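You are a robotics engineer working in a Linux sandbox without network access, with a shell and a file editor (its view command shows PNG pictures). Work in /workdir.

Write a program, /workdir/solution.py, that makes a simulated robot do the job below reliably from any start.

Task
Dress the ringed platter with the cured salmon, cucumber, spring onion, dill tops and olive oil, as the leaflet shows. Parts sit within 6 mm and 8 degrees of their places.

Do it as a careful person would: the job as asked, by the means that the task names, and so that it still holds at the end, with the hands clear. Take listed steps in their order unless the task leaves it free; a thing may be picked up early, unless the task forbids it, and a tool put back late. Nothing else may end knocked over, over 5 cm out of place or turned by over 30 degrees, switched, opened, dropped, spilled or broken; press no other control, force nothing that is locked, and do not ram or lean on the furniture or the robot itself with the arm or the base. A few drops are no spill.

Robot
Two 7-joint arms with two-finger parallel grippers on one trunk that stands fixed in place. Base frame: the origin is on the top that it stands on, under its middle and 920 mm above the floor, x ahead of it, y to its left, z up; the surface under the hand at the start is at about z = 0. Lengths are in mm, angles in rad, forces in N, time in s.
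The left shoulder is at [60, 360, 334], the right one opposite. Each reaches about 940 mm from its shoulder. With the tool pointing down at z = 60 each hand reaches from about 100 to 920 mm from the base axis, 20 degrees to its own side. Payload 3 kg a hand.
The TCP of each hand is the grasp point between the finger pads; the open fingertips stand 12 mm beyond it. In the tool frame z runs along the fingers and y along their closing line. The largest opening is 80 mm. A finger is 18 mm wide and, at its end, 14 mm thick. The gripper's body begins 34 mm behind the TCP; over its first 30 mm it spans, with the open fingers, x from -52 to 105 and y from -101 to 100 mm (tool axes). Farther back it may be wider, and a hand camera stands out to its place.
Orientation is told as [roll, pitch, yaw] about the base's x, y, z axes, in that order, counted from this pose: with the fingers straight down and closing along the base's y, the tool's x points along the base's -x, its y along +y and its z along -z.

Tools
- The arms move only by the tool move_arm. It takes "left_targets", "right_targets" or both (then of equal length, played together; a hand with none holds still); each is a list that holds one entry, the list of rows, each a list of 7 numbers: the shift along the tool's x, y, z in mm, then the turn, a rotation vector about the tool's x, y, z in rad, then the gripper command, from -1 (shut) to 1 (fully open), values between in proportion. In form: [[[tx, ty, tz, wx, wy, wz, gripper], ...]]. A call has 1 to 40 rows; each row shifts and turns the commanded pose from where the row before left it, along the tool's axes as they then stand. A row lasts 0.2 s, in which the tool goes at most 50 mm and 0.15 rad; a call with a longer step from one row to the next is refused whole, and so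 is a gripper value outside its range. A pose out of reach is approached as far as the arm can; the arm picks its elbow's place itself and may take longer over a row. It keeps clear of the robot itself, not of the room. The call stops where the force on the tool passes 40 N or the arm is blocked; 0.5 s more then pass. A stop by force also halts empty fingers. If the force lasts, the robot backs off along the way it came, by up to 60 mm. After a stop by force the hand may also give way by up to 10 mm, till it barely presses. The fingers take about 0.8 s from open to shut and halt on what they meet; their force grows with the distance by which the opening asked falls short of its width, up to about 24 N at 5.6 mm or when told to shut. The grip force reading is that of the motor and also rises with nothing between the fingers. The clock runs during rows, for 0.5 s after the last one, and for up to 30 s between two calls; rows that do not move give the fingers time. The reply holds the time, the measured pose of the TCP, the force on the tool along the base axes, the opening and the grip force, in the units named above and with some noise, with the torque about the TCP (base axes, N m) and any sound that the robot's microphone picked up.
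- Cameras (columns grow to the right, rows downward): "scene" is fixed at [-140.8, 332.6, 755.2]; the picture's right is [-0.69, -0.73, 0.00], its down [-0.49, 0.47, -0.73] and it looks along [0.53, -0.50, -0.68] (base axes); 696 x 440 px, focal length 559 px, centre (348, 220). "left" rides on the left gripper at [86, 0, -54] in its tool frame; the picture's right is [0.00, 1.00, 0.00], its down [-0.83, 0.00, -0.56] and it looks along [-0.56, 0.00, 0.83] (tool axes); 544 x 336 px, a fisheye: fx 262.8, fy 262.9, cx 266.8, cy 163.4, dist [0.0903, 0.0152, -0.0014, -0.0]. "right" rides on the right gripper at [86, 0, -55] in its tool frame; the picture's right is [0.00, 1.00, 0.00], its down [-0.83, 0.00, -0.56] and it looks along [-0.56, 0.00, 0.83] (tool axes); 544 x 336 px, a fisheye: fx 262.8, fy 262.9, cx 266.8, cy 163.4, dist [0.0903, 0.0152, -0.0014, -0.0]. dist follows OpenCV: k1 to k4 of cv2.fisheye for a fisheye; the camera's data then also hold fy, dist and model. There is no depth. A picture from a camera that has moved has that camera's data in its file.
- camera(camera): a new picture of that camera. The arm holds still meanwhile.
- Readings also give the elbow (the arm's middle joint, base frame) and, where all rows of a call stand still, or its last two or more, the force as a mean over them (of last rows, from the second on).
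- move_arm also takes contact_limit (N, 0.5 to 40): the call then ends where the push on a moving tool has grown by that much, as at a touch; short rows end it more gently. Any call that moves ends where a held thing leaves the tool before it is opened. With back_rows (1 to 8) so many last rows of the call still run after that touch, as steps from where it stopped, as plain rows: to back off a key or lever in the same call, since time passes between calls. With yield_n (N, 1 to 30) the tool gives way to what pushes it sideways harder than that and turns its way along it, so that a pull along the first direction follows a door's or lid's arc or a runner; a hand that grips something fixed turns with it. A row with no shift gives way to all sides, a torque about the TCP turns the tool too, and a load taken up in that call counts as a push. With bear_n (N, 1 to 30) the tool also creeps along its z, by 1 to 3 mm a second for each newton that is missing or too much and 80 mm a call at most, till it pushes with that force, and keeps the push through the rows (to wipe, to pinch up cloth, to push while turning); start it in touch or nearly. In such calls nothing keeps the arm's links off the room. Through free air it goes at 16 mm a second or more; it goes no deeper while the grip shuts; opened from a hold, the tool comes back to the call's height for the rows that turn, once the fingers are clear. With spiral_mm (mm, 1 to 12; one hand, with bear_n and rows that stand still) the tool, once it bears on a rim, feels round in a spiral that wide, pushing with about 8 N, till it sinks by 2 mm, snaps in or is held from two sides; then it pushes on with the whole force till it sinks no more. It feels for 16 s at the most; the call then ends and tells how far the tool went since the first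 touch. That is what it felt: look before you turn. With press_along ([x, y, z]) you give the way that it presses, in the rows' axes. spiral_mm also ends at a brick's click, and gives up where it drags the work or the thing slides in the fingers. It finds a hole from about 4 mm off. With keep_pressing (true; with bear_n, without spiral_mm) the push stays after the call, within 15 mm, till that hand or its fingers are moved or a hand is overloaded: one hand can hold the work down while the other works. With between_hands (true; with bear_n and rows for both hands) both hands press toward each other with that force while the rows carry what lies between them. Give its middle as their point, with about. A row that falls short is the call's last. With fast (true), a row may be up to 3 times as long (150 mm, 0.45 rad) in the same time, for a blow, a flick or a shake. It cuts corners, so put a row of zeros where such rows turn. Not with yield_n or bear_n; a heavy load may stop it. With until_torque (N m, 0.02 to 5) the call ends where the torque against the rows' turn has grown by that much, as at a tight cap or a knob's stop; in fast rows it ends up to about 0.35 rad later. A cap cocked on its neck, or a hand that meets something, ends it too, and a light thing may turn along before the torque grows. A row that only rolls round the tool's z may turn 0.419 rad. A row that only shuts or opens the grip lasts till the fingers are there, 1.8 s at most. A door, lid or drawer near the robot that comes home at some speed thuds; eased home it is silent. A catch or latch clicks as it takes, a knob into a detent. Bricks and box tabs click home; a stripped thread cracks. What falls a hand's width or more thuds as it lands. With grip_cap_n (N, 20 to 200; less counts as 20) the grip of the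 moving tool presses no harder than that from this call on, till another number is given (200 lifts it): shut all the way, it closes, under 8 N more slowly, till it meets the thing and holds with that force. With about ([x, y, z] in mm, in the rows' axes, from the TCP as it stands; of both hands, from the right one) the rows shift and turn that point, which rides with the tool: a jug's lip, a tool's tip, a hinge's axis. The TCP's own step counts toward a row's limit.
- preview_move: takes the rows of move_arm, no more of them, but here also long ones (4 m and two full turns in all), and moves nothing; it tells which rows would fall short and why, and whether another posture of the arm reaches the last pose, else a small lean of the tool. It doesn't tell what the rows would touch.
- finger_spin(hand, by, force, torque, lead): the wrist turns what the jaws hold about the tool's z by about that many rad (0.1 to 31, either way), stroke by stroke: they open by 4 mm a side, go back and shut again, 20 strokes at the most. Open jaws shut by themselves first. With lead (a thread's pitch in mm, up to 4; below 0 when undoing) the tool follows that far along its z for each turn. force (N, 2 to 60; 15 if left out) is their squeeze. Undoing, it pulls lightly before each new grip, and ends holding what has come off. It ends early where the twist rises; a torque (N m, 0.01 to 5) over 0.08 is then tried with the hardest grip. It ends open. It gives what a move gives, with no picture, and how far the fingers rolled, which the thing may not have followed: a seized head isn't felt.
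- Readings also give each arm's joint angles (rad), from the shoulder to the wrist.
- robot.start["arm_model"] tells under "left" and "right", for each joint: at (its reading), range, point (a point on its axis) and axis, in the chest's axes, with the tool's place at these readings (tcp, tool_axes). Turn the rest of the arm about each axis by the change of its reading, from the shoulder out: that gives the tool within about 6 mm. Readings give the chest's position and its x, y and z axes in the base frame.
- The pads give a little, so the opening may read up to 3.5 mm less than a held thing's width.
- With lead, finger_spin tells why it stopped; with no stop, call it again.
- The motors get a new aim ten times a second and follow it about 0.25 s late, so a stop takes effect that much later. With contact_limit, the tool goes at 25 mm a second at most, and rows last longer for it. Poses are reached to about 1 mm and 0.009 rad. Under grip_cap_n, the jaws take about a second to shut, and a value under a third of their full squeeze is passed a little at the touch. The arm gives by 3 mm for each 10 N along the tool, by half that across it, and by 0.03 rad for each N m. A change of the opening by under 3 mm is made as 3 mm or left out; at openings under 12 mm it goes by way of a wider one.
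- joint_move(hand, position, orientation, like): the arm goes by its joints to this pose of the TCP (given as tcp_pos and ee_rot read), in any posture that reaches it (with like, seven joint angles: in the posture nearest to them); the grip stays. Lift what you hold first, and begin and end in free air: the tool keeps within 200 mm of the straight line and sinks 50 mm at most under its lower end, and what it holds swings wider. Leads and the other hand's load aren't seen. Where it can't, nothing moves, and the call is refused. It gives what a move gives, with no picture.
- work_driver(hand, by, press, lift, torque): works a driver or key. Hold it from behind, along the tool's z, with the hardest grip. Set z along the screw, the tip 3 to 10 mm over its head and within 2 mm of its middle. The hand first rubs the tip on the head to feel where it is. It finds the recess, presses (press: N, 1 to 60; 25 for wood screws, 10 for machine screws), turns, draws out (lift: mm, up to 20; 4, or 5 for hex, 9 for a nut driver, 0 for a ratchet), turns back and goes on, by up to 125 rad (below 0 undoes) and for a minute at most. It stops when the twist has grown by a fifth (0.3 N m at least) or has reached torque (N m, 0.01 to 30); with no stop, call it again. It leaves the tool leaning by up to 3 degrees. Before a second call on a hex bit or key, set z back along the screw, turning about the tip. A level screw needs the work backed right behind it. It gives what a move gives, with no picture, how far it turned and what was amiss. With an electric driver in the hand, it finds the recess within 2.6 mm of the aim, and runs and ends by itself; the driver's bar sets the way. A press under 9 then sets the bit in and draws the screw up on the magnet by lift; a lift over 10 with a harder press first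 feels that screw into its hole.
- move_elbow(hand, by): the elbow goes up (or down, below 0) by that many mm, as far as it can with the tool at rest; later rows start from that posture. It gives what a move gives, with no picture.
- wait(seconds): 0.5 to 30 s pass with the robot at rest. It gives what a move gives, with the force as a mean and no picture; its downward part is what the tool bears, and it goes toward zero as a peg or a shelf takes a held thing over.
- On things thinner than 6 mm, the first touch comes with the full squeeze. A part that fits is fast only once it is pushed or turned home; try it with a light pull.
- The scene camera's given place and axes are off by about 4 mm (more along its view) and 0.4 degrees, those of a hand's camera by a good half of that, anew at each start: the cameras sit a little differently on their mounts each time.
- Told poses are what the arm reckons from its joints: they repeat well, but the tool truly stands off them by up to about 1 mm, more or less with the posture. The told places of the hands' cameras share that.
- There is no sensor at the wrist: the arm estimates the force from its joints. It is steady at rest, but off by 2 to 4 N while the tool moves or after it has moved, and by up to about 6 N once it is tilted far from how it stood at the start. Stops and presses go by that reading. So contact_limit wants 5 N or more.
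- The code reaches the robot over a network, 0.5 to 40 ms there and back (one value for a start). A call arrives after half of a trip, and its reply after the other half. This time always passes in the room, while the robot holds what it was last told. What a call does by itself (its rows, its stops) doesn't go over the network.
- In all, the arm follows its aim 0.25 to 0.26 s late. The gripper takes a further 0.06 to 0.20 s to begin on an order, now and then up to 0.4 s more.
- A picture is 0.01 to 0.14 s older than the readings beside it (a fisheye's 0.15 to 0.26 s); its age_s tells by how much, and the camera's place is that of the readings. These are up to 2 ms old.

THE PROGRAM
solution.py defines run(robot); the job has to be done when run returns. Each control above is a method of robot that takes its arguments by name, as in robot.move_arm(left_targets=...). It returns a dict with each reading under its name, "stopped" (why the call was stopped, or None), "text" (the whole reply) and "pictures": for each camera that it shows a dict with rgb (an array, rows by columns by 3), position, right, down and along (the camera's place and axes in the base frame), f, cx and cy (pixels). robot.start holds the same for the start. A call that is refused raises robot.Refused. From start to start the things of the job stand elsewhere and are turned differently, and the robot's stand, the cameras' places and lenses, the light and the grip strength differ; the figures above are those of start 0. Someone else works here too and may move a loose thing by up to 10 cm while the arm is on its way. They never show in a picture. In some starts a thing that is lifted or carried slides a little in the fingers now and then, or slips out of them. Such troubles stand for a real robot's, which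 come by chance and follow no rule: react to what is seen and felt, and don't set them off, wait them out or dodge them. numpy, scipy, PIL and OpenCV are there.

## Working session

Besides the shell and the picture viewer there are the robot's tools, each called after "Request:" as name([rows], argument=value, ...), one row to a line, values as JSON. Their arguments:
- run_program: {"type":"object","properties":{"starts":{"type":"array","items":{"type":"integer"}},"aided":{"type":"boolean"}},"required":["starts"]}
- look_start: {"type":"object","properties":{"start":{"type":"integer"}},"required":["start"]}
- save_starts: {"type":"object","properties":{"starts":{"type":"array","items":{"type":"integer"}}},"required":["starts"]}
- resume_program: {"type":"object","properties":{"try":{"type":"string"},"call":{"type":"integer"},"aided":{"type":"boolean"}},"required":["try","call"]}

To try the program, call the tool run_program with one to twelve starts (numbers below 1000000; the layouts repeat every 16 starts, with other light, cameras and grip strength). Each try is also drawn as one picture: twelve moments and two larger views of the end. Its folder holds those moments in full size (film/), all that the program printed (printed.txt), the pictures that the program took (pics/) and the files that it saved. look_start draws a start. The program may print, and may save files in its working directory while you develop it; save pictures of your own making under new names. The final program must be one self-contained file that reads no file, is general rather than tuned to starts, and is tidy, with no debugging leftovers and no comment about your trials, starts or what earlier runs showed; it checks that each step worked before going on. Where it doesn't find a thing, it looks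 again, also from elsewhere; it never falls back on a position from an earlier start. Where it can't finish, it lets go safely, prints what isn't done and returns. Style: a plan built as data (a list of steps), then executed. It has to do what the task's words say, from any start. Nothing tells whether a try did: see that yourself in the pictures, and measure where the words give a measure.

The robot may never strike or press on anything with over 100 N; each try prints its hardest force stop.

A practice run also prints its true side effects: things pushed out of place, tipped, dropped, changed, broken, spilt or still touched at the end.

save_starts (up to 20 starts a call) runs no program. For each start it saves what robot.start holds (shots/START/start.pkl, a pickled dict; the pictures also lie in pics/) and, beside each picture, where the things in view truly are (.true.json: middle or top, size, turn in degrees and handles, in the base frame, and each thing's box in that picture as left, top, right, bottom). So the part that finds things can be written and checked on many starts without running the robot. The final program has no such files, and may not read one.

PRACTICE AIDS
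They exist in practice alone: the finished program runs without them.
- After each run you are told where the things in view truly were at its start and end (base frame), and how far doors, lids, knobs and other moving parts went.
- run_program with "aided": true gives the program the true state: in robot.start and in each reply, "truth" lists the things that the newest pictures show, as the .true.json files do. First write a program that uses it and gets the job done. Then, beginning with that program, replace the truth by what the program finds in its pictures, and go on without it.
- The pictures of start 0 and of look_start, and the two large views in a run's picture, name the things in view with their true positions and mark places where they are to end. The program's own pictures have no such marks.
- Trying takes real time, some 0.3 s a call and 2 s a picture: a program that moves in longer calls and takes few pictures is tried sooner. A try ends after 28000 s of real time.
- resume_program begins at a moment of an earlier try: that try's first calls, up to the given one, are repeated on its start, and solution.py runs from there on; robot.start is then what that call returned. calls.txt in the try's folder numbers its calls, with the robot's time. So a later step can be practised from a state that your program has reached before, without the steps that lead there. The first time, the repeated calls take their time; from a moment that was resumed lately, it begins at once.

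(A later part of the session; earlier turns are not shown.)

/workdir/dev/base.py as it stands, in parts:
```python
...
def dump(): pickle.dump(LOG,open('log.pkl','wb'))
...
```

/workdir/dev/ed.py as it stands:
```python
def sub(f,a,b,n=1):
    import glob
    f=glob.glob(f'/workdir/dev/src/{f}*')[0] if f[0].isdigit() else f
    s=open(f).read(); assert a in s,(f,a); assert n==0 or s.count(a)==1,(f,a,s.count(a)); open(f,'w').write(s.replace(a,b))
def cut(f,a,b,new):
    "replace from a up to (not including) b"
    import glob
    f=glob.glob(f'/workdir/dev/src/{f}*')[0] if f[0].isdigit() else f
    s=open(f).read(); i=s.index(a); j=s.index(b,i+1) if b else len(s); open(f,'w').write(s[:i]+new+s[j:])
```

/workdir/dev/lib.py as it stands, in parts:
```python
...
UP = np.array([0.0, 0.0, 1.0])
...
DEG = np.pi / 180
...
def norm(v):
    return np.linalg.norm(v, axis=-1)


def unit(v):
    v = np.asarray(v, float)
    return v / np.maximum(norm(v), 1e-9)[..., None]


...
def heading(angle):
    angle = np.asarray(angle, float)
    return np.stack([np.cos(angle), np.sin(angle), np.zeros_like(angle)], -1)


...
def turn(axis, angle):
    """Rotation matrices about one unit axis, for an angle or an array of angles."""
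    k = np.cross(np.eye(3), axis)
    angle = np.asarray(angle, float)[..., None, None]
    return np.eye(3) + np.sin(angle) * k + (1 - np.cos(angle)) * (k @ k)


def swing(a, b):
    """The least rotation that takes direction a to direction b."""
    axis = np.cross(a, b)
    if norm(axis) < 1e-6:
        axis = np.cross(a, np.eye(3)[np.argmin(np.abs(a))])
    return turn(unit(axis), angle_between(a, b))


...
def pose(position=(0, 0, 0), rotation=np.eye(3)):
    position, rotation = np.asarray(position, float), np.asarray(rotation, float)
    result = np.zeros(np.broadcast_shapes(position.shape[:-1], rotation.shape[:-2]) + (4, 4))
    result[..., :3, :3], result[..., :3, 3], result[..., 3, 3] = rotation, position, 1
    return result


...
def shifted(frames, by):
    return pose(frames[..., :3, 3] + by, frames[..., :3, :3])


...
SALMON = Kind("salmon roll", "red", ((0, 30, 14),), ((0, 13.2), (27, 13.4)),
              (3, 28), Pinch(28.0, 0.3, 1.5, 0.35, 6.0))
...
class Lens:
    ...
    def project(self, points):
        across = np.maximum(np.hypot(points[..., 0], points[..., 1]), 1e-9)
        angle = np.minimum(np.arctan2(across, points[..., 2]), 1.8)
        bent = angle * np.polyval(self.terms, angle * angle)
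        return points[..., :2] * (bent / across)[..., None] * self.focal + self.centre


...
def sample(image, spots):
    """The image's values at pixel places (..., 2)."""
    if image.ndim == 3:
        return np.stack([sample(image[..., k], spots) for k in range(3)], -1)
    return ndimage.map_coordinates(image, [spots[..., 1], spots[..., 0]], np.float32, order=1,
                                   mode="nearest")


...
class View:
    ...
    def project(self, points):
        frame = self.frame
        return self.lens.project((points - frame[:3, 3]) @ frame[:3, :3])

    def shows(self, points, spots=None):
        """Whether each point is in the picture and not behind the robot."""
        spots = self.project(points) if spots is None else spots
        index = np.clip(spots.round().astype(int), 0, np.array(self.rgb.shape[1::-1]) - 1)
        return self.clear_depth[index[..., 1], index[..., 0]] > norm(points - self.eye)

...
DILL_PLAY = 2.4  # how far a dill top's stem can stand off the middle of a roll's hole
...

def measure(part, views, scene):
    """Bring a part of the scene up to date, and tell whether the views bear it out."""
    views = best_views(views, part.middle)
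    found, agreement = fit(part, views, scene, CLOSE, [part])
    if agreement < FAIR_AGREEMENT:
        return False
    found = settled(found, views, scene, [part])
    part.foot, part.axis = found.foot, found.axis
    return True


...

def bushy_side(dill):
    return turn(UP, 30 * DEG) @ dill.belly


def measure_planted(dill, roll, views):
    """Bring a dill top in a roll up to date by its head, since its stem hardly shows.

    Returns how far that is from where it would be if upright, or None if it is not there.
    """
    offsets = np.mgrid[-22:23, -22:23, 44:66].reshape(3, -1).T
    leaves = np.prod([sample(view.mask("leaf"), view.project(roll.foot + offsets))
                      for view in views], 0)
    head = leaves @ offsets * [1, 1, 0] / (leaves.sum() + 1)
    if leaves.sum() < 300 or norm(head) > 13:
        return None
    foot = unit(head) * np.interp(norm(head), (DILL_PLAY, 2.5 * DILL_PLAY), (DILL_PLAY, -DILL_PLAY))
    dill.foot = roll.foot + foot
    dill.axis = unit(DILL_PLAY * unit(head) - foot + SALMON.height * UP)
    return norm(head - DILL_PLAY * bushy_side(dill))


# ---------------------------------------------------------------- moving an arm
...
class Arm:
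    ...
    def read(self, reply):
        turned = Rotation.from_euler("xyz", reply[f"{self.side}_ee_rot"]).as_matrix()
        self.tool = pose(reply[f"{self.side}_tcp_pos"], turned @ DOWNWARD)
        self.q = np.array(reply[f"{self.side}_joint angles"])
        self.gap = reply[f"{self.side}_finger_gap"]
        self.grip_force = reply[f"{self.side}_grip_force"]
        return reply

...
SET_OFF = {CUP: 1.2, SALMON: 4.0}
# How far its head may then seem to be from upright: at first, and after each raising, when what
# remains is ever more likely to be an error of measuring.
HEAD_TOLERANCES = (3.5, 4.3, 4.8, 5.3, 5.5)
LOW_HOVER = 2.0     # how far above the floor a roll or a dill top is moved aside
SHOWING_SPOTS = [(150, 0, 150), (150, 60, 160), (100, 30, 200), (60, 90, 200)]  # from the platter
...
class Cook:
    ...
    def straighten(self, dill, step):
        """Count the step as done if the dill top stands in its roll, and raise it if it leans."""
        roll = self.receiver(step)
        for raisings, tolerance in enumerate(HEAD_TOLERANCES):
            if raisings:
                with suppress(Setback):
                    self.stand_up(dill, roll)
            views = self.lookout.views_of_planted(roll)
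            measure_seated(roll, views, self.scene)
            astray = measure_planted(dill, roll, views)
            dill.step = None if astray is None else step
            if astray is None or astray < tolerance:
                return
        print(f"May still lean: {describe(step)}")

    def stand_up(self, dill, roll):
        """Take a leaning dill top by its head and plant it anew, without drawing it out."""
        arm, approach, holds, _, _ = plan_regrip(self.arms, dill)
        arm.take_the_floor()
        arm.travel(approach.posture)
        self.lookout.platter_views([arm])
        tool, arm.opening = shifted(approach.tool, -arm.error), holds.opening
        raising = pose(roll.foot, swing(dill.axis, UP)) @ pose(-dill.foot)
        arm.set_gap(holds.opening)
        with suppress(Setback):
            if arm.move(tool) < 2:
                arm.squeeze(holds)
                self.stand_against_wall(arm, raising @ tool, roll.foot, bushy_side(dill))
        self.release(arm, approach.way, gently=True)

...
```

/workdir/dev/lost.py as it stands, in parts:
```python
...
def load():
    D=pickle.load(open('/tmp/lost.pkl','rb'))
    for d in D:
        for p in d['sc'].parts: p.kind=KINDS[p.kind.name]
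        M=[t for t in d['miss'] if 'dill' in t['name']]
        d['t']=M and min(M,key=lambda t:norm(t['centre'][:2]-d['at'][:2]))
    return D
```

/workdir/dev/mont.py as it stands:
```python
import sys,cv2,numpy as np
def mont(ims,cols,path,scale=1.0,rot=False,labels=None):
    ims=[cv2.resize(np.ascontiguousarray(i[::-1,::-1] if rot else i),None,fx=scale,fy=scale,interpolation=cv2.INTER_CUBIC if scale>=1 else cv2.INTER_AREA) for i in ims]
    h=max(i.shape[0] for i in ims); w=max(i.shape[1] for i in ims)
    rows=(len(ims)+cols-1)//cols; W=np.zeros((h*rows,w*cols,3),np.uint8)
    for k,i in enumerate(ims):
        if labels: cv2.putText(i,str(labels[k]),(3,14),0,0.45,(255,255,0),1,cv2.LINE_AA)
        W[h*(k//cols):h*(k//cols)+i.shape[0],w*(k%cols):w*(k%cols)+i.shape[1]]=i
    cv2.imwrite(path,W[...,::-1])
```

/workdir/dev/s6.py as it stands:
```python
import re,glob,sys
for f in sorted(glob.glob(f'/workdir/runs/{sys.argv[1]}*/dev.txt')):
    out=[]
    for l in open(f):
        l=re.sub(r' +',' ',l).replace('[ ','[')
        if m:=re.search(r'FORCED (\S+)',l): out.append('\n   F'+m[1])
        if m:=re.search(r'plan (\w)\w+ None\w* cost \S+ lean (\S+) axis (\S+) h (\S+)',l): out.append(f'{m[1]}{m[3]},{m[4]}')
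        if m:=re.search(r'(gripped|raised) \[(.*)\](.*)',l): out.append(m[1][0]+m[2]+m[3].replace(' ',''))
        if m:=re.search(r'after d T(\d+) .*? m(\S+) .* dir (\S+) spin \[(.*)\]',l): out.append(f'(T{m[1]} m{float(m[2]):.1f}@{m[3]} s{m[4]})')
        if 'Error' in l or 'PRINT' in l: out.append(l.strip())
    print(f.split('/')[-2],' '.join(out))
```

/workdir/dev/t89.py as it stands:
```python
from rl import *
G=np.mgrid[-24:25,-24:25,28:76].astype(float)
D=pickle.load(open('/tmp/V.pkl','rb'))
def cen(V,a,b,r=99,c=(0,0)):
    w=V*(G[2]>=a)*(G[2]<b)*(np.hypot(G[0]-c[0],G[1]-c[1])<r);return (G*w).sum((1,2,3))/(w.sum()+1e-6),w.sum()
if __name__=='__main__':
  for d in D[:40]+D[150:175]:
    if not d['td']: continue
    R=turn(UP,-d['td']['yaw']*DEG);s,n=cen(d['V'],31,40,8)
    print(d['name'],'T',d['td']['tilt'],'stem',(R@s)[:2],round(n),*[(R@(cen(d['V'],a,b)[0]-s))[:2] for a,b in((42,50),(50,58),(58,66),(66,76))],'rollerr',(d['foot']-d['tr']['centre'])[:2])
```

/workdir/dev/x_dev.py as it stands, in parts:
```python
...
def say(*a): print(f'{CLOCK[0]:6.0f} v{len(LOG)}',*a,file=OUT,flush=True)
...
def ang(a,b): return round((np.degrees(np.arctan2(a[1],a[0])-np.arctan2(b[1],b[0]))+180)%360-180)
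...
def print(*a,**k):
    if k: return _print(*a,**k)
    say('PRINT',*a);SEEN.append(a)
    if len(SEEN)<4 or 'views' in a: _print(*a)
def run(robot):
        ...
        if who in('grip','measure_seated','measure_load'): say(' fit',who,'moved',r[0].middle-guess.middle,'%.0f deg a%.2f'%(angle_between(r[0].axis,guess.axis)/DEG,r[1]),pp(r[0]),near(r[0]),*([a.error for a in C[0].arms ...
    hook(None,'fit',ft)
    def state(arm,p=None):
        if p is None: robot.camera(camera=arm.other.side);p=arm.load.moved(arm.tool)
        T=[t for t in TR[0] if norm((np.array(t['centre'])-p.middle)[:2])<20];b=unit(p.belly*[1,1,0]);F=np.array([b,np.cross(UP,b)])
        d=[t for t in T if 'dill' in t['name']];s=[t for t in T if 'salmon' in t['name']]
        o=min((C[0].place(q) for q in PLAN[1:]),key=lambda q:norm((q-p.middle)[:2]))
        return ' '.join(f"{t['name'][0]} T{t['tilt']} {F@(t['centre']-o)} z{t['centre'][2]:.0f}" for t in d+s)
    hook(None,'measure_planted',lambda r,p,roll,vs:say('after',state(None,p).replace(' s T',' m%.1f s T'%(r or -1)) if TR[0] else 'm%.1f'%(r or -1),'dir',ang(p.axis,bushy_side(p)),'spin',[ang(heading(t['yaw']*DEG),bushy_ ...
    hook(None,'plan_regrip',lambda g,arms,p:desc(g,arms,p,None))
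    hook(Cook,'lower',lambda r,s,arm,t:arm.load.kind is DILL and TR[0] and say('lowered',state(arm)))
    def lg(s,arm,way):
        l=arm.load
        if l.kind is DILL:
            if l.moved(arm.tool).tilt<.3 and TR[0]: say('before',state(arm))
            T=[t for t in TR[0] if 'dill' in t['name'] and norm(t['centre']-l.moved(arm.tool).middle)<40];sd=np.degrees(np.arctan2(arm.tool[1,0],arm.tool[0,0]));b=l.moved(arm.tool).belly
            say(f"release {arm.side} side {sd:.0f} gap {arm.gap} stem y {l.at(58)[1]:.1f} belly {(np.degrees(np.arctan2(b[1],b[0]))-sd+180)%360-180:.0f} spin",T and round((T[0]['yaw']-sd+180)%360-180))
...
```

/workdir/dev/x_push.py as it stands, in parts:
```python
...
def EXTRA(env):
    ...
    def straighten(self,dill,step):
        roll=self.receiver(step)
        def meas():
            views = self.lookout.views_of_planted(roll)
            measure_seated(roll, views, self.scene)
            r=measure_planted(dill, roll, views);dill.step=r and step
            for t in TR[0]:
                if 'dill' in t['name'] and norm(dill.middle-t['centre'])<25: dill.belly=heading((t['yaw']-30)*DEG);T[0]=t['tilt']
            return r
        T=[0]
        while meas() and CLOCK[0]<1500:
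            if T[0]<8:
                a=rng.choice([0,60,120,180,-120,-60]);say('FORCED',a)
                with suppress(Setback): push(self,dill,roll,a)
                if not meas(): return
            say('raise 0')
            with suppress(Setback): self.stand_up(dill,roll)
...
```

```bash
cd /workdir/dev; cat src/52_fit.py; sed -n 58,141p src/40_view.py
```

```text
# ---------------------------------------------------------------- measuring a part

# How far a guess may be off: sideways, in height, in tilt; and how far to search for edges.
Doubt = namedtuple("Doubt", "sideways height tilt reaches")
ROUGH = Doubt(12.0, 4.0, 20 * DEG, (9, 6, 4, 2.5, 2))
CLOSE = Doubt(4.0, 4.0, 12 * DEG, (5, 3, 2))
LEVEL = Doubt(8.0, 0.02, 0.02 * DEG, (5, 3, 2))
HELD = Doubt(3.0, 3.0, 6 * DEG, (7, 5, 3, 2))
SLID = Doubt(2.0, 2.0, 0.02 * DEG, (7, 5, 3, 2))
SOCKETED = Doubt(4.0, 0.02, 1 * DEG, (4, 2))
Edges = namedtuple("Edges", "points spots normals weights")


def silhouette(part, view):
    """Points of the part's frame that outline its colour in the view, and their pixel normals."""
    points = np.vstack([circle(radius, height, 40) for height, radius in part.kind.outline])
    spots = view.project(carried(part.frame, points)).astype(np.float32)
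    if part.kind is OIL:
        seen = [cv2.pointPolygonTest(spots[40:] if k < 40 else spots[:40], spot.tolist(), False) > 0
                for k, spot in enumerate(spots)]
        if sum(seen) < 8:
            return np.zeros((0, 3)), np.zeros((0, 2))
        points, spots = points[seen], spots[seen]
    hull = cv2.convexHull(spots, returnPoints=False)[:, 0]
    hull = np.r_[hull, hull[0]]
    way = np.r_[0, np.cumsum(norm(np.diff(spots[hull], axis=0)))]
    marks = np.linspace(0, way[-1], 72, endpoint=False)
    piece = np.searchsorted(way, marks, "right") - 1
    normals = unit(spots[hull[piece + 1]] - spots[hull[piece]])[:, ::-1] * [1, -1]
    points = np.stack([np.interp(marks, way, column) for column in points[hull].T], -1)
    real = points[:, 2] < (part.kind.outline[-1][0] - 0.1 if part.kind.slender else np.inf)
    return points[real], normals[real]


def colour_edges(part, view, reach):
    """Where the part's colour ends, searched across its expected outline."""
    points, normals = silhouette(part, view)
    spots = view.project(carried(part.frame, points))
    size = view.pixel_size(part.middle)
    steps = np.arange(-int(2 * reach / size) - 8, int(2 * reach / size) + 9) / 2
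    lines = spots[:, None] + steps[:, None] * normals[:, None]
    kernel = np.r_[np.ones(6), 0, -np.ones(6)] / 6

    def filtered(values, weights):
        return ndimage.correlate1d(values, weights, axis=1, mode="nearest")

    colours = sample(view.rgb, lines)
    if part.kind is ONION:  # its stalk fades from green to white
        contrast = norm(filtered(np.sqrt(colours / view.lens.white), kernel))
        fall = filtered(sample(view.mask("stalk"), lines), kernel.clip(0)) * np.tanh(4 * contrast)
    else:
        fall = filtered(sample(view.mask(part.kind.colour), lines), kernel)
    best = (fall * (1 - 0.5 * (steps / steps[-1]) ** 2)).argmax(1)
    change = norm(ndimage.gaussian_filter1d(colours, 1.2, axis=1, order=1))
    change = change ** 4 * np.exp(-((steps - steps[best, None] + 0.3) / 1.7) ** 2) + 1e-12
    spots = spots + ((change * steps).sum(1) / change.sum(1))[:, None] * normals
    return Edges(points, spots, normals, ramp(fall[np.arange(len(best)), best], 0.25, 0.6))


def rim_band(part, view, reach):
    """Where the bright rim on top of a cup or dish is seen."""
    height, radius, width = part.kind.rim
    outward = circle(1.0, 0, 48)
    steps = np.arange(-reach - width, reach + width + 0.01, 0.25)
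    lines = view.project(carried(part.frame, outward[:, None] * (radius + steps)[:, None]
                                 + height * UP))
    level = np.sqrt(sample(view.rgb, lines) @ ([0.0, 0.4, 0.6] / view.lens.white))
    rise = ndimage.gaussian_filter1d(level, 2.0, order=1, mode="nearest")
    half = round(2 * width)
    band = np.sqrt(np.maximum(rise[:, :-2 * half], 0) * np.maximum(-rise[:, 2 * half:], 0))
    band *= 1 - 0.5 * (steps[half:-half] / steps[half]) ** 2
    spots = lines[np.arange(len(lines)), half + band.argmax(1)]
    ring = lines[:, len(steps) // 2]
    along = unit(np.roll(ring, 1, 0) - np.roll(ring, -1, 0))
    return Edges(radius * outward + height * UP, spots, along[:, ::-1] * [1, -1],
                 ramp(band.max(1), 0.004, 0.015))


def seen_edges(part, view, scene, reach, but):
    """All edges of the part that nothing hides in the view."""
    found = [colour_edges(part, view, reach)]
    if part.kind.rim and angle_between(view.eye - part.at(part.kind.height), part.axis) < 62 * DEG:
        found.append(rim_band(part, view, reach))
    edges = Edges(*(np.concatenate(column) for column in zip(*found)))
    points = carried(part.frame, edges.points)
    clear = view.shows(points) & view.shows(points, edges.spots)
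    clear &= ~scene.hides(points, view.eye, but)
    if part.kind is DILL and part.tilt < 45 * DEG:
        clear &= ~scene.green_behind(points, view.eye, but)
    return Edges(*(column[clear] for column in edges))


def fit(guess, views, scene, doubt, but=()):
    """The part as the views show it, and the share of its edges that bear this out."""
    scales = np.array([doubt.sideways, doubt.sideways, doubt.height, doubt.tilt, doubt.tilt])
    across = guess.frame[:3, :2]

    def changed(values):
        change = values * scales
        spin = rotation_matrix(across @ change[3:])
        return pose(guess.middle + change[:3], spin) @ pose(-guess.middle)

    def misses(values, seen):
        frame = changed(values)
        return np.concatenate([((view.project(carried(frame, edges.points)) - edges.spots)
                                * edges.normals).sum(-1) / blur for view, edges, blur in seen])

    values = np.zeros(5)
    for reach in doubt.reaches:
        part, seen = guess.moved(changed(values)), []
        back = inverse(changed(values)) @ part.frame
        for view in views:
            edges = seen_edges(part, view, scene, reach, but)
            blur = np.hypot(0.7, 0.6 / view.pixel_size(part.middle))
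            seen.append((view, edges._replace(points=carried(back, edges.points)), blur))
        if sum(len(edges.points) for _, edges, _ in seen) < 12:
            return guess, 0.0
        weights = np.concatenate([edges.weights for _, edges, _ in seen])
        for _ in range(4):
            miss = misses(values, seen)
            slopes = np.stack([misses(values + 0.01 * e, seen) - miss for e in np.eye(5)], 1) / 0.01
            trust = 0.2 * weights / (1 + (miss / (0.6 * reach)) ** 2)
            values = values - np.linalg.solve(slopes.T * trust @ slopes + np.eye(5),
                                              slopes.T * trust @ miss + values)
    agreement = weights * np.exp(-(misses(values, seen) / 2) ** 2)
    return guess.moved(changed(values)), agreement.mean()


def agreeing_edges(part, agreement, views, scene):
    """How many edges bear out a fitted part; its agreement says little where few are in sight."""
    return agreement * sum(len(seen_edges(part, view, scene, 2, ()).points) for view in views)


def overlaps(parts, views, scene, but=()):
    """How well each of some accounts of one part covers the patch of its colour, from 0 to 1."""
    shared, joint = np.zeros(len(parts)), np.full(len(parts), 1e-6)
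    for view in views:
        drawn = np.zeros((len(parts), *view.rgb.shape[:2]), np.uint8)
        for image, part in zip(drawn, parts):
            crown = [circle(radius, height, 12) for height, radius in part.kind.crown]
            for points in [silhouette(part, view)[0], np.reshape(crown, (-1, 3))]:
                points = carried(part.frame, points)
                points = points[scene.rack_distance(points) > -1]
                if len(points):
                    spots = (8 * view.project(points)).astype(np.int32)
                    cv2.fillConvexPoly(image, cv2.convexHull(spots), 1, shift=3)
        size = view.pixel_size(parts[0].middle)
        window = cv2.dilate(drawn.max(0), np.ones((3, 3)), iterations=1 + int(9 / size))
        window = (window * view.unexplained(scene, but) > 0) & (view.clear_depth > 1000)
        seen, drawn = view.mask(parts[0].kind.colour)[window], drawn[:, window]
        shared += size * np.minimum(drawn, seen).sum(1)
        joint += size * np.maximum(drawn, seen).sum(1)
    return shared / joint
    "dark": lambda r, g, b: ramp(np.maximum(r, b), 32, 22) * (1 - COLOURS["green"](r, g, b)),
}


class View:
    """One picture of a hand camera, with the places where the robot itself is in the way."""

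    def __init__(self, picture, lens, tool, gap, bodies):
        self.rgb, self.lens = np.asarray(picture["rgb"]), lens
        self.told = camera_pose(picture)
        self.masks = {}
        self.clear_depth = np.full(self.rgb.shape[:2], 5000, np.float32)
        hand = np.split(finger_points(gap), 2)
        hand += [np.array([(x, y + d, z) for x in (-20, 24) for d in (0, 20) for z in (-34, -50)])
                 for y in range(-100, 100, 20)]
        for ball in sorted(bodies, key=lambda ball: -norm(ball[:3] - self.eye)):
            sight = ball[:3] - self.eye
            if angle_between(sight, self.told[:3, 2]) < 1.3:
                self.cover(carried(pose(ball[:3], swing(UP, sight)), circle(ball[3], 0, 16)),
                           norm(sight))
        for points in hand:
            self.cover(carried(tool, points), 0, margin=9)
        self.clear_depth[[0, 1, -2, -1]] = self.clear_depth[:, [0, 1, -2, -1]] = 0

    def cover(self, points, depth, margin=0):
        hull = cv2.convexHull(self.project(points).round().astype(np.int32))
        cv2.fillConvexPoly(self.clear_depth, hull, float(depth))
        cv2.polylines(self.clear_depth, [hull], True, float(depth), 2 * margin + 1)

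    @property
    def frame(self):
        return self.told @ self.lens.correction

    @property
    def eye(self):
        return self.frame[:3, 3]

    def project(self, points):
        frame = self.frame
        return self.lens.project((points - frame[:3, 3]) @ frame[:3, :3])

    def shows(self, points, spots=None):
        """Whether each point is in the picture and not behind the robot."""
        spots = self.project(points) if spots is None else spots
        index = np.clip(spots.round().astype(int), 0, np.array(self.rgb.shape[1::-1]) - 1)
        return self.clear_depth[index[..., 1], index[..., 0]] > norm(points - self.eye)

    def unexplained(self, scene, but=()):
        """An image that is 0 where the leaflet or a known part shows, and 1 elsewhere."""
        image = np.ones(self.rgb.shape[:2], np.uint8)
        cv2.fillPoly(image, [self.project(scene.leaflet_outline()).astype(np.int32)], 0)
        for part in set(scene.parts) - set(but):
            for low, high, radius in part.kind.bulk:
                points = np.vstack([circle(radius + 3, h, 16) for h in (low - 2, high + 3)])
                spots = self.project(carried(part.frame, points))
                if angle_between(part.middle - self.eye, self.told[:3, 2]) < 1.3:
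                    cv2.fillConvexPoly(image, cv2.convexHull(spots.round().astype(np.int32)), 0)
        return image

    def pixel_size(self, point):
        return norm(point - self.eye) / self.lens.focal[0]

    def mask(self, colour):
        """How surely each pixel has the colour, from 0 to 1."""
        if colour not in self.masks:
            smooth = cv2.GaussianBlur(self.rgb.astype(np.float32), (0, 0), 0.8)
            r, g, b = np.moveaxis(smooth * (100 / self.lens.white), -1, 0)
            self.masks[colour] = COLOURS[colour](r, g, b).astype(np.float32)
        return self.masks[colour]


def consensus(views, points, image_of, prior=0.0):
    """The mean, over the views that show each point, of an image made from each view."""
    total, weight = np.zeros(points.shape[:-1]), np.full(points.shape[:-1], prior + 1e-6)
    for view in views:
        spots = view.project(points)
        shown = view.shows(points, spots)
        total += shown * sample(image_of(view), spots)
        weight += shown
    return total / weight


def coloured(views, points, colour):
    return consensus(views, points, lambda view: view.mask(colour))
```

```bash
cd /workdir/dev; cat > t91.py <<'E'
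from rl import *
import sys
z,x=np.mgrid[48:14:-.25,-12:12:.25]
out=[]
for run in ('063','062','064'):
    for d in pickle.load(open(f'/tmp/q{run}.pkl','rb')):
        o=d['roll'].foot;S=[unit(np.cross(o-v.eye,UP)) for v in d['vs']]
        out.append(dict(run=run,name=d['name'],td=d['td'],ims=[sample(v.rgb,v.project(o+x[...,None]*s+z[...,None]*UP))*100/v.lens.white for v,s in zip(d['vs'],S)]))
pickle.dump(out,open('/tmp/R.pkl','wb'))
seen={}
for d in out: seen.setdefault(d['run']+d['name'],[]).append(d)
rows=[np.hstack(v[min(2,len(v)-1)]['ims']) for v in seen.values()]
im=np.vstack([np.hstack(rows[i:i+4]) for i in range(0,24,4)])
cv2.imwrite('/workdir/v/a.png',(np.clip(im/90,0,1)**.7*255).astype(np.uint8)[...,::-1])
E
python3 t91.py
```

```text
(no output)
```

View /workdir/v/a.png

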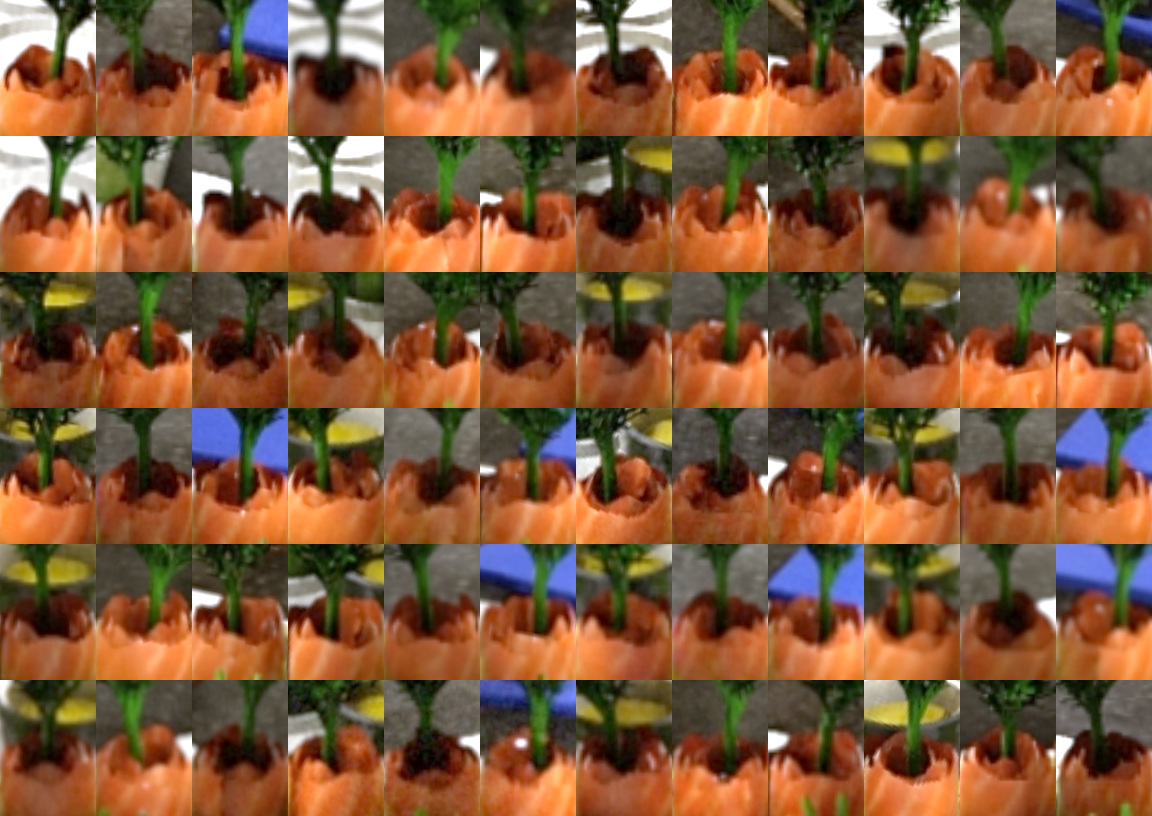

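```bash
cd /workdir/dev; cat > t92.py <<'E'
from rl import *
import os
z,x=np.mgrid[18:50:1.,-14:14.1:.25]
if not os.path.exists('/tmp/R2.pkl'):
  out=[]
  for run in ('063','062','064'):
    for d in pickle.load(open(f'/tmp/q{run}.pkl','rb')):
        o=d['roll'].foot;S=[unit(np.cross(o-v.eye,UP)) for v in d['vs']]
        out.append(dict(run=run,name=d['name'],td=d['td'],tr=d['tr'],eyes=[v.eye-o for v in d['vs']],ims=[sample(v.rgb,v.project(o+x[...,None]*s+z[...,None]*UP))*100/v.lens.white for v,s in zip(d['vs'],S)]))
  pickle.dump(out,open('/tmp/R2.pkl','wb'))
R=pickle.load(open('/tmp/R2.pkl','rb'))
from t89 import D,cen
from scipy.optimize import minimize
for r,d in zip(R,D): r['head'],r['n']=cen(d['V'],44,66,22)
def bands(im,w=(1,0,1),pw=.5,half=7,sg=2,eps=.3):
    level=(im@w+1)**pw/pw/30**pw
    rise=ndimage.gaussian_filter1d(level,sg,order=1,mode='nearest')
    b=np.sqrt(np.maximum(-np.roll(rise,half,1),0)*np.maximum(np.roll(rise,-half,1),0));b[:,:half]=b[:,-half:]=0
    return b/(b.max(1,keepdims=True)+eps*.05)
def line(r,lo=24,hi=39,**k):
    B=[bands(im,**k) for im in r['ims']];zs=np.arange(lo,hi+1.)
    def score(P):
        p=np.concatenate([P[:,None,:2]+P[:,None,2:]*DEG*(zs[:,None]-31),np.broadcast_to(zs[:,None],(len(P),len(zs),1))],-1);s=0
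        for e,b in zip(r['eyes'],B):
            n=unit(e*[1,1,0]);q=e+(p-e)*((e@n)/((e-p)@n))[...,None]
            s=s+ndimage.map_coordinates(b,[q[...,2]-18,(q@np.cross(-n,UP)+14)*4],order=1).mean(-1)
        return s
    h=r['head'][:2];P=np.mgrid[-6:6.1:.5,-6:6.1:.5].reshape(2,-1).T;P=np.c_[P,np.tile(h,(len(P),1))];p=P[score(P).argmax()]
    for st in (1,.4,.15):
        P=p+st*np.mgrid[-1:2,-1:2,-3:4,-3:4].reshape(4,-1).T*[.4,.4,2.5,2.5];s=score(P);p=P[s.argmax()]
    return p,s.max()
if __name__=='__main__':
  E=[r for r in R if r['td'] and r['n']>300];T=np.array([d['td']['tilt'] for d in E])
  for k in (dict(),dict(lo=22),dict(lo=26),dict(hi=36),dict(hi=42),dict(pw=1),dict(pw=.1),dict(w=(1,0,.3)),dict(half=6),dict(half=8),dict(sg=3),dict(eps=3)):
    P=np.array([line(r,**k)[0] for r in E]);e=norm(P[:,2:]);bad,good=e[T>=8],e[T<=5]
    print(k,'mean %.1f rms %.2f'%(np.mean(e-T),np.std(e-T)),'bad',np.percentile(bad,[1,3,5,10,25]),'good',np.percentile(good,[50,75,90,95,99]))
E
OMP_NUM_THREADS=1 python3 t92.py
```

```text
{} mean 2.2 rms 4.60 bad [2.1 2.8 3.5 4.5 5.6] good [ 6.6  9.1 12.3 13.6 20.8]
{'lo': 22} mean 2.3 rms 4.69 bad [1.4 2.8 3.3 4.4 5.9] good [ 7.5  9.6 12.8 14.7 16.5]
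{'lo': 26} mean 1.5 rms 4.34 bad [2.  2.8 3.4 4.2 5.7] good [ 6.   8.6 11.2 12.4 21.2]
{'hi': 36} mean 2.3 rms 4.94 bad [2.  3.3 3.5 4.4 6. ] good [ 7.6 10.5 13.7 15.4 17.9]
{'hi': 42} mean 1.8 rms 4.39 bad [1.5 2.7 2.8 4.3 5.7] good [ 6.1  9.6 12.3 14.4 19.3]
{'pw': 1} mean 2.1 rms 4.73 bad [1.4 2.3 3.  4.2 5.8] good [ 7.5  9.6 12.1 13.7 20.7]
{'pw': 0.1} mean 2.2 rms 4.66 bad [1.7 2.5 3.  4.6 6. ] good [ 6.9  9.3 13.2 14.3 21.3]
{'w': (1, 0, 0.3)} mean 2.2 rms 4.66 bad [1.9 3.2 3.3 4.5 5.7] good [ 7.4  9.4 12.2 13.9 20.1]
{'half': 6} mean 2.0 rms 4.02 bad [2.1 4.4 4.6 5.2 7. ] good [ 5.9  8.  12.2 13.3 20.5]
{'half': 8} mean 2.0 rms 5.02 bad [1.5 2.  2.4 3.4 5.1] good [ 7.5  9.9 12.4 15.4 20.1]
{'sg': 3} mean 2.8 rms 4.55 bad [3.  3.5 3.7 4.5 6.7] good [ 7.   9.3 12.8 13.5 20.8]
{'eps': 3} mean 1.9 rms 4.65 bad [1.9 2.4 3.4 4.  5.6] good [ 7.1  9.3 11.9 13.6 20.7]
```

```bash
cd /workdir/dev; cat > t93.py <<'E'
from t92 import *
from scipy.optimize import least_squares
I=[i for i,r in enumerate(R) if r['td'] and r['n']>300];E=[R[i] for i in I];T=np.array([d['td']['tilt'] for d in E]);key=np.array([d['run']+d['name'] for d in E])
Q=np.array([turn(UP,-d['td']['yaw']*DEG)[:2,:2] for d in E]);rot=lambda v:np.einsum('nij,nj->ni',Q,v)
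def rep(name,est,p0):
    p=least_squares(lambda p:est(p)-T,p0,loss='soft_l1').x;e=est(p);bad,good=e[T>=8],e[T<=5]
    print(name,p,'rms %.2f'%np.std(e-T),'bad',np.percentile(bad,[1,3,5,10,25]),'good',np.percentile(good,[50,75,90,95,99]),'auc %.3f'%(bad[:,None]>good).mean())
for half in (4,5,6):
    P=np.array([line(r,half=half,lo=25)[0] for r in E]);S,A=rot(P[:,:2]),rot(P[:,2:]);H=rot(np.array([r['head'][:2] for r in E]))
    rep('slope',lambda p:p[2]*norm(A-p[:2]),[0,0,1]);rep('head-stem',lambda p:p[2]*norm(H-S-p[:2]),[0,0,2.5]);rep('head',lambda p:p[2]*norm(H-p[:2]),[2.4,0,1.2])
    rep('all',lambda p:norm(p[2]*H+p[3]*S+p[4]*A-p[:2]),[0,0,1,-.5,.2])
    if half==5:
        for k in np.unique(key):
            m=(key==k)&(T<=4);print('   ',k,m.sum(),'slope',A[m].mean(0),A[m].std(0),'stem',S[m].mean(0),S[m].std(0),'h-s',(H-S)[m].mean(0),(H-S)[m].std(0))
E
OMP_NUM_THREADS=1 python3 t93.py
```

```text
slope [ 0.1 -0.1  0.8] rms 2.25 bad [3.5 3.8 4.2 5.2 6.5] good [3.6 4.8 6.2 6.6 8.7] auc 0.918
head-stem [ 1.3 -0.2  2.2] rms 2.18 bad [3.2 3.5 3.9 4.9 6.4] good [4.1 5.1 6.6 7.5 8.7] auc 0.894
head [1.9 0.2 1.3] rms 1.90 bad [3.9 4.6 4.8 5.3 6.6] good [4.2 5.3 6.4 7.1 7.5] auc 0.923
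all [ 1.6  0.3  0.9 -0.2  0.4] rms 1.55 bad [4.1 4.9 5.3 6.5 7.2] good [3.8 4.7 6.  6.5 7.6] auc 0.967
slope [-1.3 -2.2  0.7] rms 2.65 bad [2.2 3.2 3.4 3.9 5.4] good [ 3.9  5.2  6.5  7.9 12.4] auc 0.822
head-stem [ 1.3 -0.2  2.2] rms 2.19 bad [2.8 3.6 3.9 4.9 6.4] good [4.2 5.2 6.7 7.7 8.7] auc 0.885
head [1.9 0.2 1.3] rms 1.90 bad [3.9 4.6 4.8 5.3 6.6] good [4.2 5.3 6.4 7.1 7.5] auc 0.923
all [ 1.8  0.2  1.  -0.2  0.3] rms 1.70 bad [4.  4.9 5.1 6.1 7.1] good [4.  5.1 6.  6.8 7.8] auc 0.951
    062205 3 slope [6.  0.8] [4.2 5.4] stem [1.6 0.5] [0.1 0.7] h-s [0.8 0.2] [0.7 0.2]
    062207 2 slope [ 7.7 -1. ] [2.6 0.1] stem [1.8 0.2] [1.  0.2] h-s [ 2.7 -0.3] [0.7 0.2]
    062209 1 slope [ 2.5 -0.5] [0. 0.] stem [2.2 0.1] [0. 0.] h-s [ 3.1 -0.7] [0. 0.]
    062211 4 slope [ 4.1 -0.4] [2.7 3.2] stem [1.5 0.7] [1.3 0.8] h-s [1.6 0.6] [1.  0.9]
    062213 4 slope [2.4 0.2] [2.  2.5] stem [1.3 1.1] [0.5 0.6] h-s [ 1.9 -0.5] [1.1 1.3]
    062214 2 slope [3.8 1.9] [1.8 3. ] stem [2.5 0.2] [0.3 0.2] h-s [1.  2.3] [0.2 0.5]
    063205 9 slope [ 2.5 -0.1] [1.2 1.4] stem [0.7 1.2] [0.4 0.9] h-s [3.2 0.2] [0.6 1. ]
    063207 10 slope [-0.7  3.7] [2.3 1.5] stem [2.8 1.3] [0.3 0.6] h-s [ 2.6 -0.2] [0.7 1.6]
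    063209 10 slope [ 0.8 -4.2] [2.3 2.7] stem [2.6 0.6] [0.3 0.5] h-s [ 2.1 -0.3] [1.2 0.9]
    063211 9 slope [4.8 0.6] [5.6 1.6] stem [2.1 0.4] [0.6 0.7] h-s [2.8 1. ] [1.1 0.9]
    063213 12 slope [ 4.9 -1. ] [1.9 2.8] stem [1.6 1.5] [0.6 0.9] h-s [1.9 0.2] [0.7 0.7]
    063214 9 slope [ 3.7 -1.2] [3.1 2.6] stem [3. 1.] [0.4 0.4] h-s [ 2.5 -0.6] [1.2 1.7]
slope [-44.2 -62.9   0.1] rms 2.59 bad [6.2 6.3 6.4 6.6 7. ] good [7.1 7.3 7.7 7.9 8.3] auc 0.617
head-stem [ 1.2 -0.4  2.1] rms 2.33 bad [3.1 3.6 3.6 4.8 6. ] good [ 4.2  5.2  7.   8.2 10.3] auc 0.857
head [1.9 0.2 1.3] rms 1.90 bad [3.9 4.6 4.8 5.3 6.6] good [4.2 5.3 6.4 7.1 7.5] auc 0.923
all [2.2 0.2 1.1 0.  0.2] rms 1.78 bad [4.8 5.2 5.2 5.9 6.7] good [4.1 5.3 6.2 7.  8. ] auc 0.944
```

```bash
cd /workdir/dev; cat > t94.py <<'E'
import t92,sys
from t92 import *
from scipy.optimize import least_squares
I=[i for i,r in enumerate(R) if r['td'] and r['n']>300];E=[R[i] for i in I];T=np.array([d['td']['tilt'] for d in E]);key=np.array([d['run']+d['name'] for d in E])
Q=np.array([turn(UP,-d['td']['yaw']*DEG)[:2,:2] for d in E]);rot=lambda v:np.einsum('nij,nj->ni',Q,v)
def rep(name,est,p0):
    p=least_squares(lambda p:est(p)-T,p0,loss='soft_l1').x;e=est(p);bad,good=e[T>=8],e[T<=5]
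    return f"{name} {p.round(2).tolist()} rms {np.std(e-T):.2f} auc {(bad[:,None]>good).mean():.3f}"
b0=bands
def ridge(im,f,sg=4,eps=.3):
    r,g,b=np.moveaxis(im,-1,0);l=eval(f)
    b=np.maximum(ndimage.gaussian_filter1d(l,sg,order=2,mode='nearest',truncate=6),0);return b/(b.max(1,keepdims=True)+eps*b.max())
H=rot(np.array([r['head'][:2] for r in E]))
def go(**k):
    t92.bands=ridge if 'f' in k else b0
    P=np.array([line(r,**{'lo':25,**k})[0] for r in E]);S,A=rot(P[:,:2]),rot(P[:,2:])
    print(k,rep('slope',lambda p:p[2]*norm(A-p[:2]),[0,0,1]),rep('all',lambda p:norm(p[2]*H+p[3]*A-p[:2]),[0,0,1,.2]),flush=True)
if __name__=='__main__':
  K=[dict(half=3),dict(half=4),dict(half=4,sg=1.3),dict(half=4,hi=43),dict(half=4,lo=23),dict(half=4,lo=27),dict(half=4,w=(1,0,0)),dict(half=4,pw=1),dict(half=3,pw=1)]+[dict(f=f,sg=s) for f in('np.sqrt(r+b+1)','r+b','np.log(r+b+4)','np.log((r+b+6)/(g+6))','np.log(r+b+6)-.5*np.log(g+6)') for s in(3,4.5)]
  for k in K[int(sys.argv[1])::2]: go(**k)
E
export OMP_NUM_THREADS=1; python3 t94.py 0 > /tmp/o0 & python3 t94.py 1 >/tmp/o1; wait; cat /tmp/o0 /tmp/o1 | sort
```

```text
{'f': 'np.log((r+b+6)/(g+6))', 'sg': 3} slope [-1.01, 1.51, 0.83] rms 2.40 auc 0.899 all [1.4, 0.55, 0.94, 0.27] rms 1.76 auc 0.944
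{'f': 'np.log((r+b+6)/(g+6))', 'sg': 4.5} slope [-0.18, 1.97, 0.83] rms 2.10 auc 0.941 all [1.35, 0.81, 0.79, 0.36] rms 1.67 auc 0.963
{'f': 'np.log(r+b+4)', 'sg': 3} slope [-0.4, 0.1, 0.84] rms 2.39 auc 0.912 all [1.48, 0.28, 0.88, 0.32] rms 1.67 auc 0.959
{'f': 'np.log(r+b+4)', 'sg': 4.5} slope [0.0, -0.51, 0.78] rms 2.54 auc 0.896 all [1.67, 0.18, 0.91, 0.3] rms 1.71 auc 0.951
{'f': 'np.log(r+b+6)-.5*np.log(g+6)', 'sg': 3} slope [-0.57, 0.72, 0.86] rms 2.28 auc 0.926 all [1.36, 0.42, 0.87, 0.33] rms 1.69 auc 0.957
{'f': 'np.log(r+b+6)-.5*np.log(g+6)', 'sg': 4.5} slope [0.47, 0.64, 0.87] rms 2.25 auc 0.945 all [1.46, 0.45, 0.8, 0.37] rms 1.63 auc 0.964
{'f': 'np.sqrt(r+b+1)', 'sg': 3} slope [-0.57, -0.05, 0.81] rms 2.53 auc 0.895 all [1.57, 0.27, 0.93, 0.29] rms 1.66 auc 0.957
{'f': 'np.sqrt(r+b+1)', 'sg': 4.5} slope [-0.14, -1.17, 0.74] rms 2.71 auc 0.865 all [1.75, 0.16, 0.95, 0.27] rms 1.74 auc 0.947
{'f': 'r+b', 'sg': 3} slope [0.26, -1.2, 0.77] rms 2.95 auc 0.790 all [2.11, 0.01, 1.1, 0.19] rms 1.78 auc 0.933
{'f': 'r+b', 'sg': 4.5} slope [1.6, -0.38, 0.74] rms 3.09 auc 0.789 all [2.18, 0.14, 1.12, 0.16] rms 1.82 auc 0.929
{'half': 3, 'pw': 1} slope [-0.36, -0.08, 0.82] rms 2.51 auc 0.863 all [1.69, 0.31, 0.92, 0.31] rms 1.68 auc 0.954
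{'half': 3} slope [0.01, 0.42, 0.85] rms 2.42 auc 0.888 all [1.65, 0.4, 0.88, 0.33] rms 1.68 auc 0.957
{'half': 4, 'hi': 43} slope [-0.96, -1.1, 0.76] rms 2.83 auc 0.830 all [2.02, 0.14, 1.04, 0.22] rms 1.75 auc 0.952
{'half': 4, 'lo': 23} slope [-0.93, -0.36, 0.75] rms 2.50 auc 0.855 all [1.79, 0.43, 0.91, 0.31] rms 1.58 auc 0.965
{'half': 4, 'lo': 27} slope [0.04, -0.15, 0.87] rms 2.29 auc 0.927 all [1.56, 0.34, 0.85, 0.37] rms 1.59 auc 0.965
{'half': 4, 'pw': 1} slope [-1.12, -0.78, 0.78] rms 2.42 auc 0.868 all [1.71, 0.26, 0.9, 0.34] rms 1.58 auc 0.968
{'half': 4, 'sg': 1.3} slope [-0.41, 0.09, 0.83] rms 2.30 auc 0.902 all [1.55, 0.35, 0.85, 0.36] rms 1.56 auc 0.965
{'half': 4, 'w': (1, 0, 0)} slope [-0.12, -0.09, 0.79] rms 2.52 auc 0.894 all [1.63, 0.45, 0.89, 0.32] rms 1.66 auc 0.956
{'half': 4} slope [0.13, -0.06, 0.85] rms 2.25 auc 0.918 all [1.57, 0.37, 0.83, 0.38] rms 1.55 auc 0.968
```

```bash
cd /workdir/dev; cat > e.py <<'E'
from ed import *
sub('54',"""    \"\"\"Bring a dill top in a roll up to date by its head, since its stem hardly shows.

    Returns how far that is from where it would be if upright, or None if it is not there.
    \"\"\"
""","""    \"\"\"The same for a dill top in a roll, by its head, since its stem hardly shows.\"\"\"
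""")
cut('54',"    if leaves.sum() < 300 or norm(head) > 13:",None,"""    if leaves.sum() < 300 or norm(head) > 13:
        return False
    toward = unit(head - bushy_side(dill))
    lean = min(1.3 * norm(head - 1.9 * bushy_side(dill)), 9.0) * DEG
    dill.axis = unit(UP + lean * toward)
    dill.foot = roll.foot + (DILL_PLAY - lean * SALMON.height) * toward
    return True
""")
sub('54',"""def bushy_side(dill):
    return turn(UP, 30 * DEG) @ dill.belly


""","")
sub('54',"def measure(part, views, scene):","""def bushy_side(dill):
    return turn(UP, 30 * DEG) @ dill.belly


def measure(part, views, scene):""")
cut('85',"# How far its head may then seem","LOW_HOVER =","""# How far it may then seem to lean: at first, and after each raising, when what remains is ever
# more likely to be an error of measuring.
DILL_TOLERANCES = np.array([6.0, 6.7, 7.3, 7.7, 8.0]) * DEG
""")
sub('85',"enumerate(HEAD_TOLERANCES)","enumerate(DILL_TOLERANCES)")
sub('85',"""            astray = measure_planted(dill, roll, views)
            dill.step = None if astray is None else step
            if astray is None or astray < tolerance:
""","""            dill.step = step if measure_planted(dill, roll, views) else None
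            if dill.step is None or dill.tilt < tolerance:
""")
sub('85',"""        tool, arm.opening = shifted(approach.tool, -arm.error), holds.opening
        raising = pose(roll.foot, swing(dill.axis, UP)) @ pose(-dill.foot)
""","""        side, off_stem = bushy_side(dill), 1.4 * np.cross(dill.belly, UP)
        tool, arm.opening = shifted(approach.tool, off_stem - arm.error), holds.opening
        raising = pose(roll.foot - side, swing(dill.axis, UP + DEG * side)) @ pose(-dill.foot)
""")
sub('85',"raising @ tool, roll.foot, bushy_side(dill))","raising @ tool, roll.foot, side)")
import re
s=open('x_dev.py').read().replace("%(r or -1)","%(p.tilt/DEG if r else -1)");open('x_dev.py','w').write(s)
s=open('x_push.py').read()
s=s.replace("dill.step=r and step","dill.step=step if r else None").replace("dill.belly=heading((t['yaw']-30)*DEG);T[0]=t['tilt']","""
                    T[0]=t['tilt']
                    if abs(ang(dill.belly,heading((t['yaw']-30)*DEG)))>40 or T[0]<6: dill.belly=heading((t['yaw']-30+rng.normal()*4)*DEG)""")
s=s.replace("if T[0]<8:","if T[0]<7 and rng.random()<.35:\n                say('FORCED none');dill.axis=unit(UP+6.3*DEG*(tw:=unit(dill.axis*[1,1,0])));dill.foot=roll.foot+(2.4-3.3)*tw\n            elif T[0]<7:")
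open('x_push.py','w').write(s)
s=open('s6.py').read().replace("m(\\S+) .* dir (\\S+) spin \\[(.*)\\]',l): out.append(f'(T{m[1]} m{float(m[2]):.1f}@{m[3]} s{m[4]})')","""m(\\S+) s T\\d+ \\[(.*?) ?\\] .* dir (\\S+) spin \\[(.*)\\]',l):
            p=np.array(m[3].split(),float);d=p-last;last=p;out.append(f'(T{m[1]} m{float(m[2]):.0f}@{m[4]} s{m[5]} d{d[0]:.0f},{d[1]:.0f})')""").replace("out=[]","out=[];last=0").replace("import re,glob,sys","import re,glob,sys,numpy as np")
open('s6.py','w').write(s)
E
python3 e.py; grep -A6 "^def swing" src/10_geom.py; sed -n 12,30p x_push.py; ./mk.sh lib.py src/*.py; ./mk.sh ../solution.py src/*.py x_dev.py x_push.py; python3 s6.py 063 | head -12; OMP_NUM_THREADS=1 timeout 500 python3 sim.py 22 | tail -3
```

```text
def swing(a, b):
    """The least rotation that takes direction a to direction b."""
    axis = np.cross(a, b)
    if norm(axis) < 1e-6:
        axis = np.cross(a, np.eye(3)[np.argmin(np.abs(a))])
    return turn(unit(axis), angle_between(a, b))

    def straighten(self,dill,step):
        roll=self.receiver(step)
        def meas():
            views = self.lookout.views_of_planted(roll)
            measure_seated(roll, views, self.scene)
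            r=measure_planted(dill, roll, views);dill.step=step if r else None
            for t in TR[0]:
                if 'dill' in t['name'] and norm(dill.middle-t['centre'])<25: 
                    T[0]=t['tilt']
                    if abs(ang(dill.belly,heading((t['yaw']-30)*DEG)))>40 or T[0]<6: dill.belly=heading((t['yaw']-30+rng.normal()*4)*DEG)
            return r
        T=[0]
        while meas() and CLOCK[0]<1500:
            if T[0]<7 and rng.random()<.35:
                say('FORCED none');dill.axis=unit(UP+6.3*DEG*(tw:=unit(dill.axis*[1,1,0])));dill.foot=roll.foot+(2.4-3.3)*tw
            elif T[0]<7:
                a=rng.choice([0,60,120,180,-120,-60]);say('FORCED',a)
                with suppress(Setback): push(self,dill,roll,a)
                if not meas(): return
063_start205 (T2 m2@16 s-1 d-0,2) 
   F0 (T9 m5@10 s5 d0,0) l-6,58 g10 r6F6.2 (T8 m6@88 s12 d0,1) l6,58 g10 r3F6.5 (T3 m3@31 s10 d2,0) 
   F-60 (T9 m6@-36 s-5 d-0,-1) l-12,58 g8 r2F3.2 (T2 m2@3 s-1 d0,1) 
   F180 (T7 m7@138 s0 d-0,0) l6,58 g8 r4F3.5 (T4 m2@25 s1 d1,0) 
   F120 (T9 m6@88 s-2 d0,-0) l6,58 g10 r7F2.6 (T7 m5@0 s-2 d-1,1) 
   F0 (T9 m5@5 s5 d-1,-1) l-6,58 g9 r3F2.8 (T3 m4@42 s3 d2,0) 
   F60 (T9 m6@44 s2 d-1,0) l-6,58 g10 r2F2.6 (T2 m2@12 s24 d0,-0) 
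   F120 (T8 m8@119 s0 d1,-2) l6,58 g9 r6F2.8 (T7 m4@17 s-2 d0,0) 
   F60 (T9 m5@40 s3 d-1,-0) l-6,58 g10 r3F5.3 (T4 m2@-10 s3 d-0,1) 
   F-120 (T9 m6@-96 s-2 d0,-0) l-6,58 g9 r6F5.3 (T4 m4@68 s-1 d0,-1) 
   F-120 (T8 m6@-117 s0 d0,0) l-6,58 g8 r10F2.7 (T8 m6@71 s4 d0,0) l6,58 g10 r5F5.1 (T4 m3@34 s5 d0,-1) 1546 v139 PRINT 139 views 1420 s
063_start207 234 v37 PRINT the salmon roll on ring 1: it has slipped out of the fingers (T8 m7@88 s-1 d-1,1) l6,58 g9 r1F4.0 (T2 m5@36 s0 d1,-0) 
  stopover dill top [ 524.8 -268.     9.9] [0.1 1.  0.2] right 9.2 w34.8
355/60/70 355/60/110 298/60/60 355/60/100 298/60/120 298/60/60 298/60/120 269/60/78 326/60/50 298/60/50 298/60/120 355/60/60 298/60/120
6s9 2s12 5s11 3s11 2s9 2s9 3s9 14s10 10s10 4s9 2s9 7s11 2s10 8s22 4s18 3s16 way 213
```

```bash
cd /workdir/dev; python3 - <<'E'
s=open('../solution.py').read()
a="pose(roll.foot - side, swing(dill.axis, UP + DEG * side))"
assert a in s
s=s.replace(a,"pose(roll.foot + (PAR[1]-.9-.52*PAR[0])*side, swing(dill.axis, UP + PAR[0] * DEG * side))").replace("say('raise 0')","PAR[:]=rng.choice([1,3]),rng.choice([.4,1.4]);say('PAR',*PAR)")+"\nPAR=[1,.4]\n"
open('../solution.py','w').write(s)
s=open('s6.py').read().replace("        if 'Error'","        if m:=re.search(r'PAR (\\S+) (\\S+)',l): out.append(f'P{m[1]},{m[2]}')\n        if 'Error'").replace("out.append(f'{m[1]}{m[3]},{m[4]}')","pass")
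open('s6.py','w').write(s)
E
```

```text
(no output)
```

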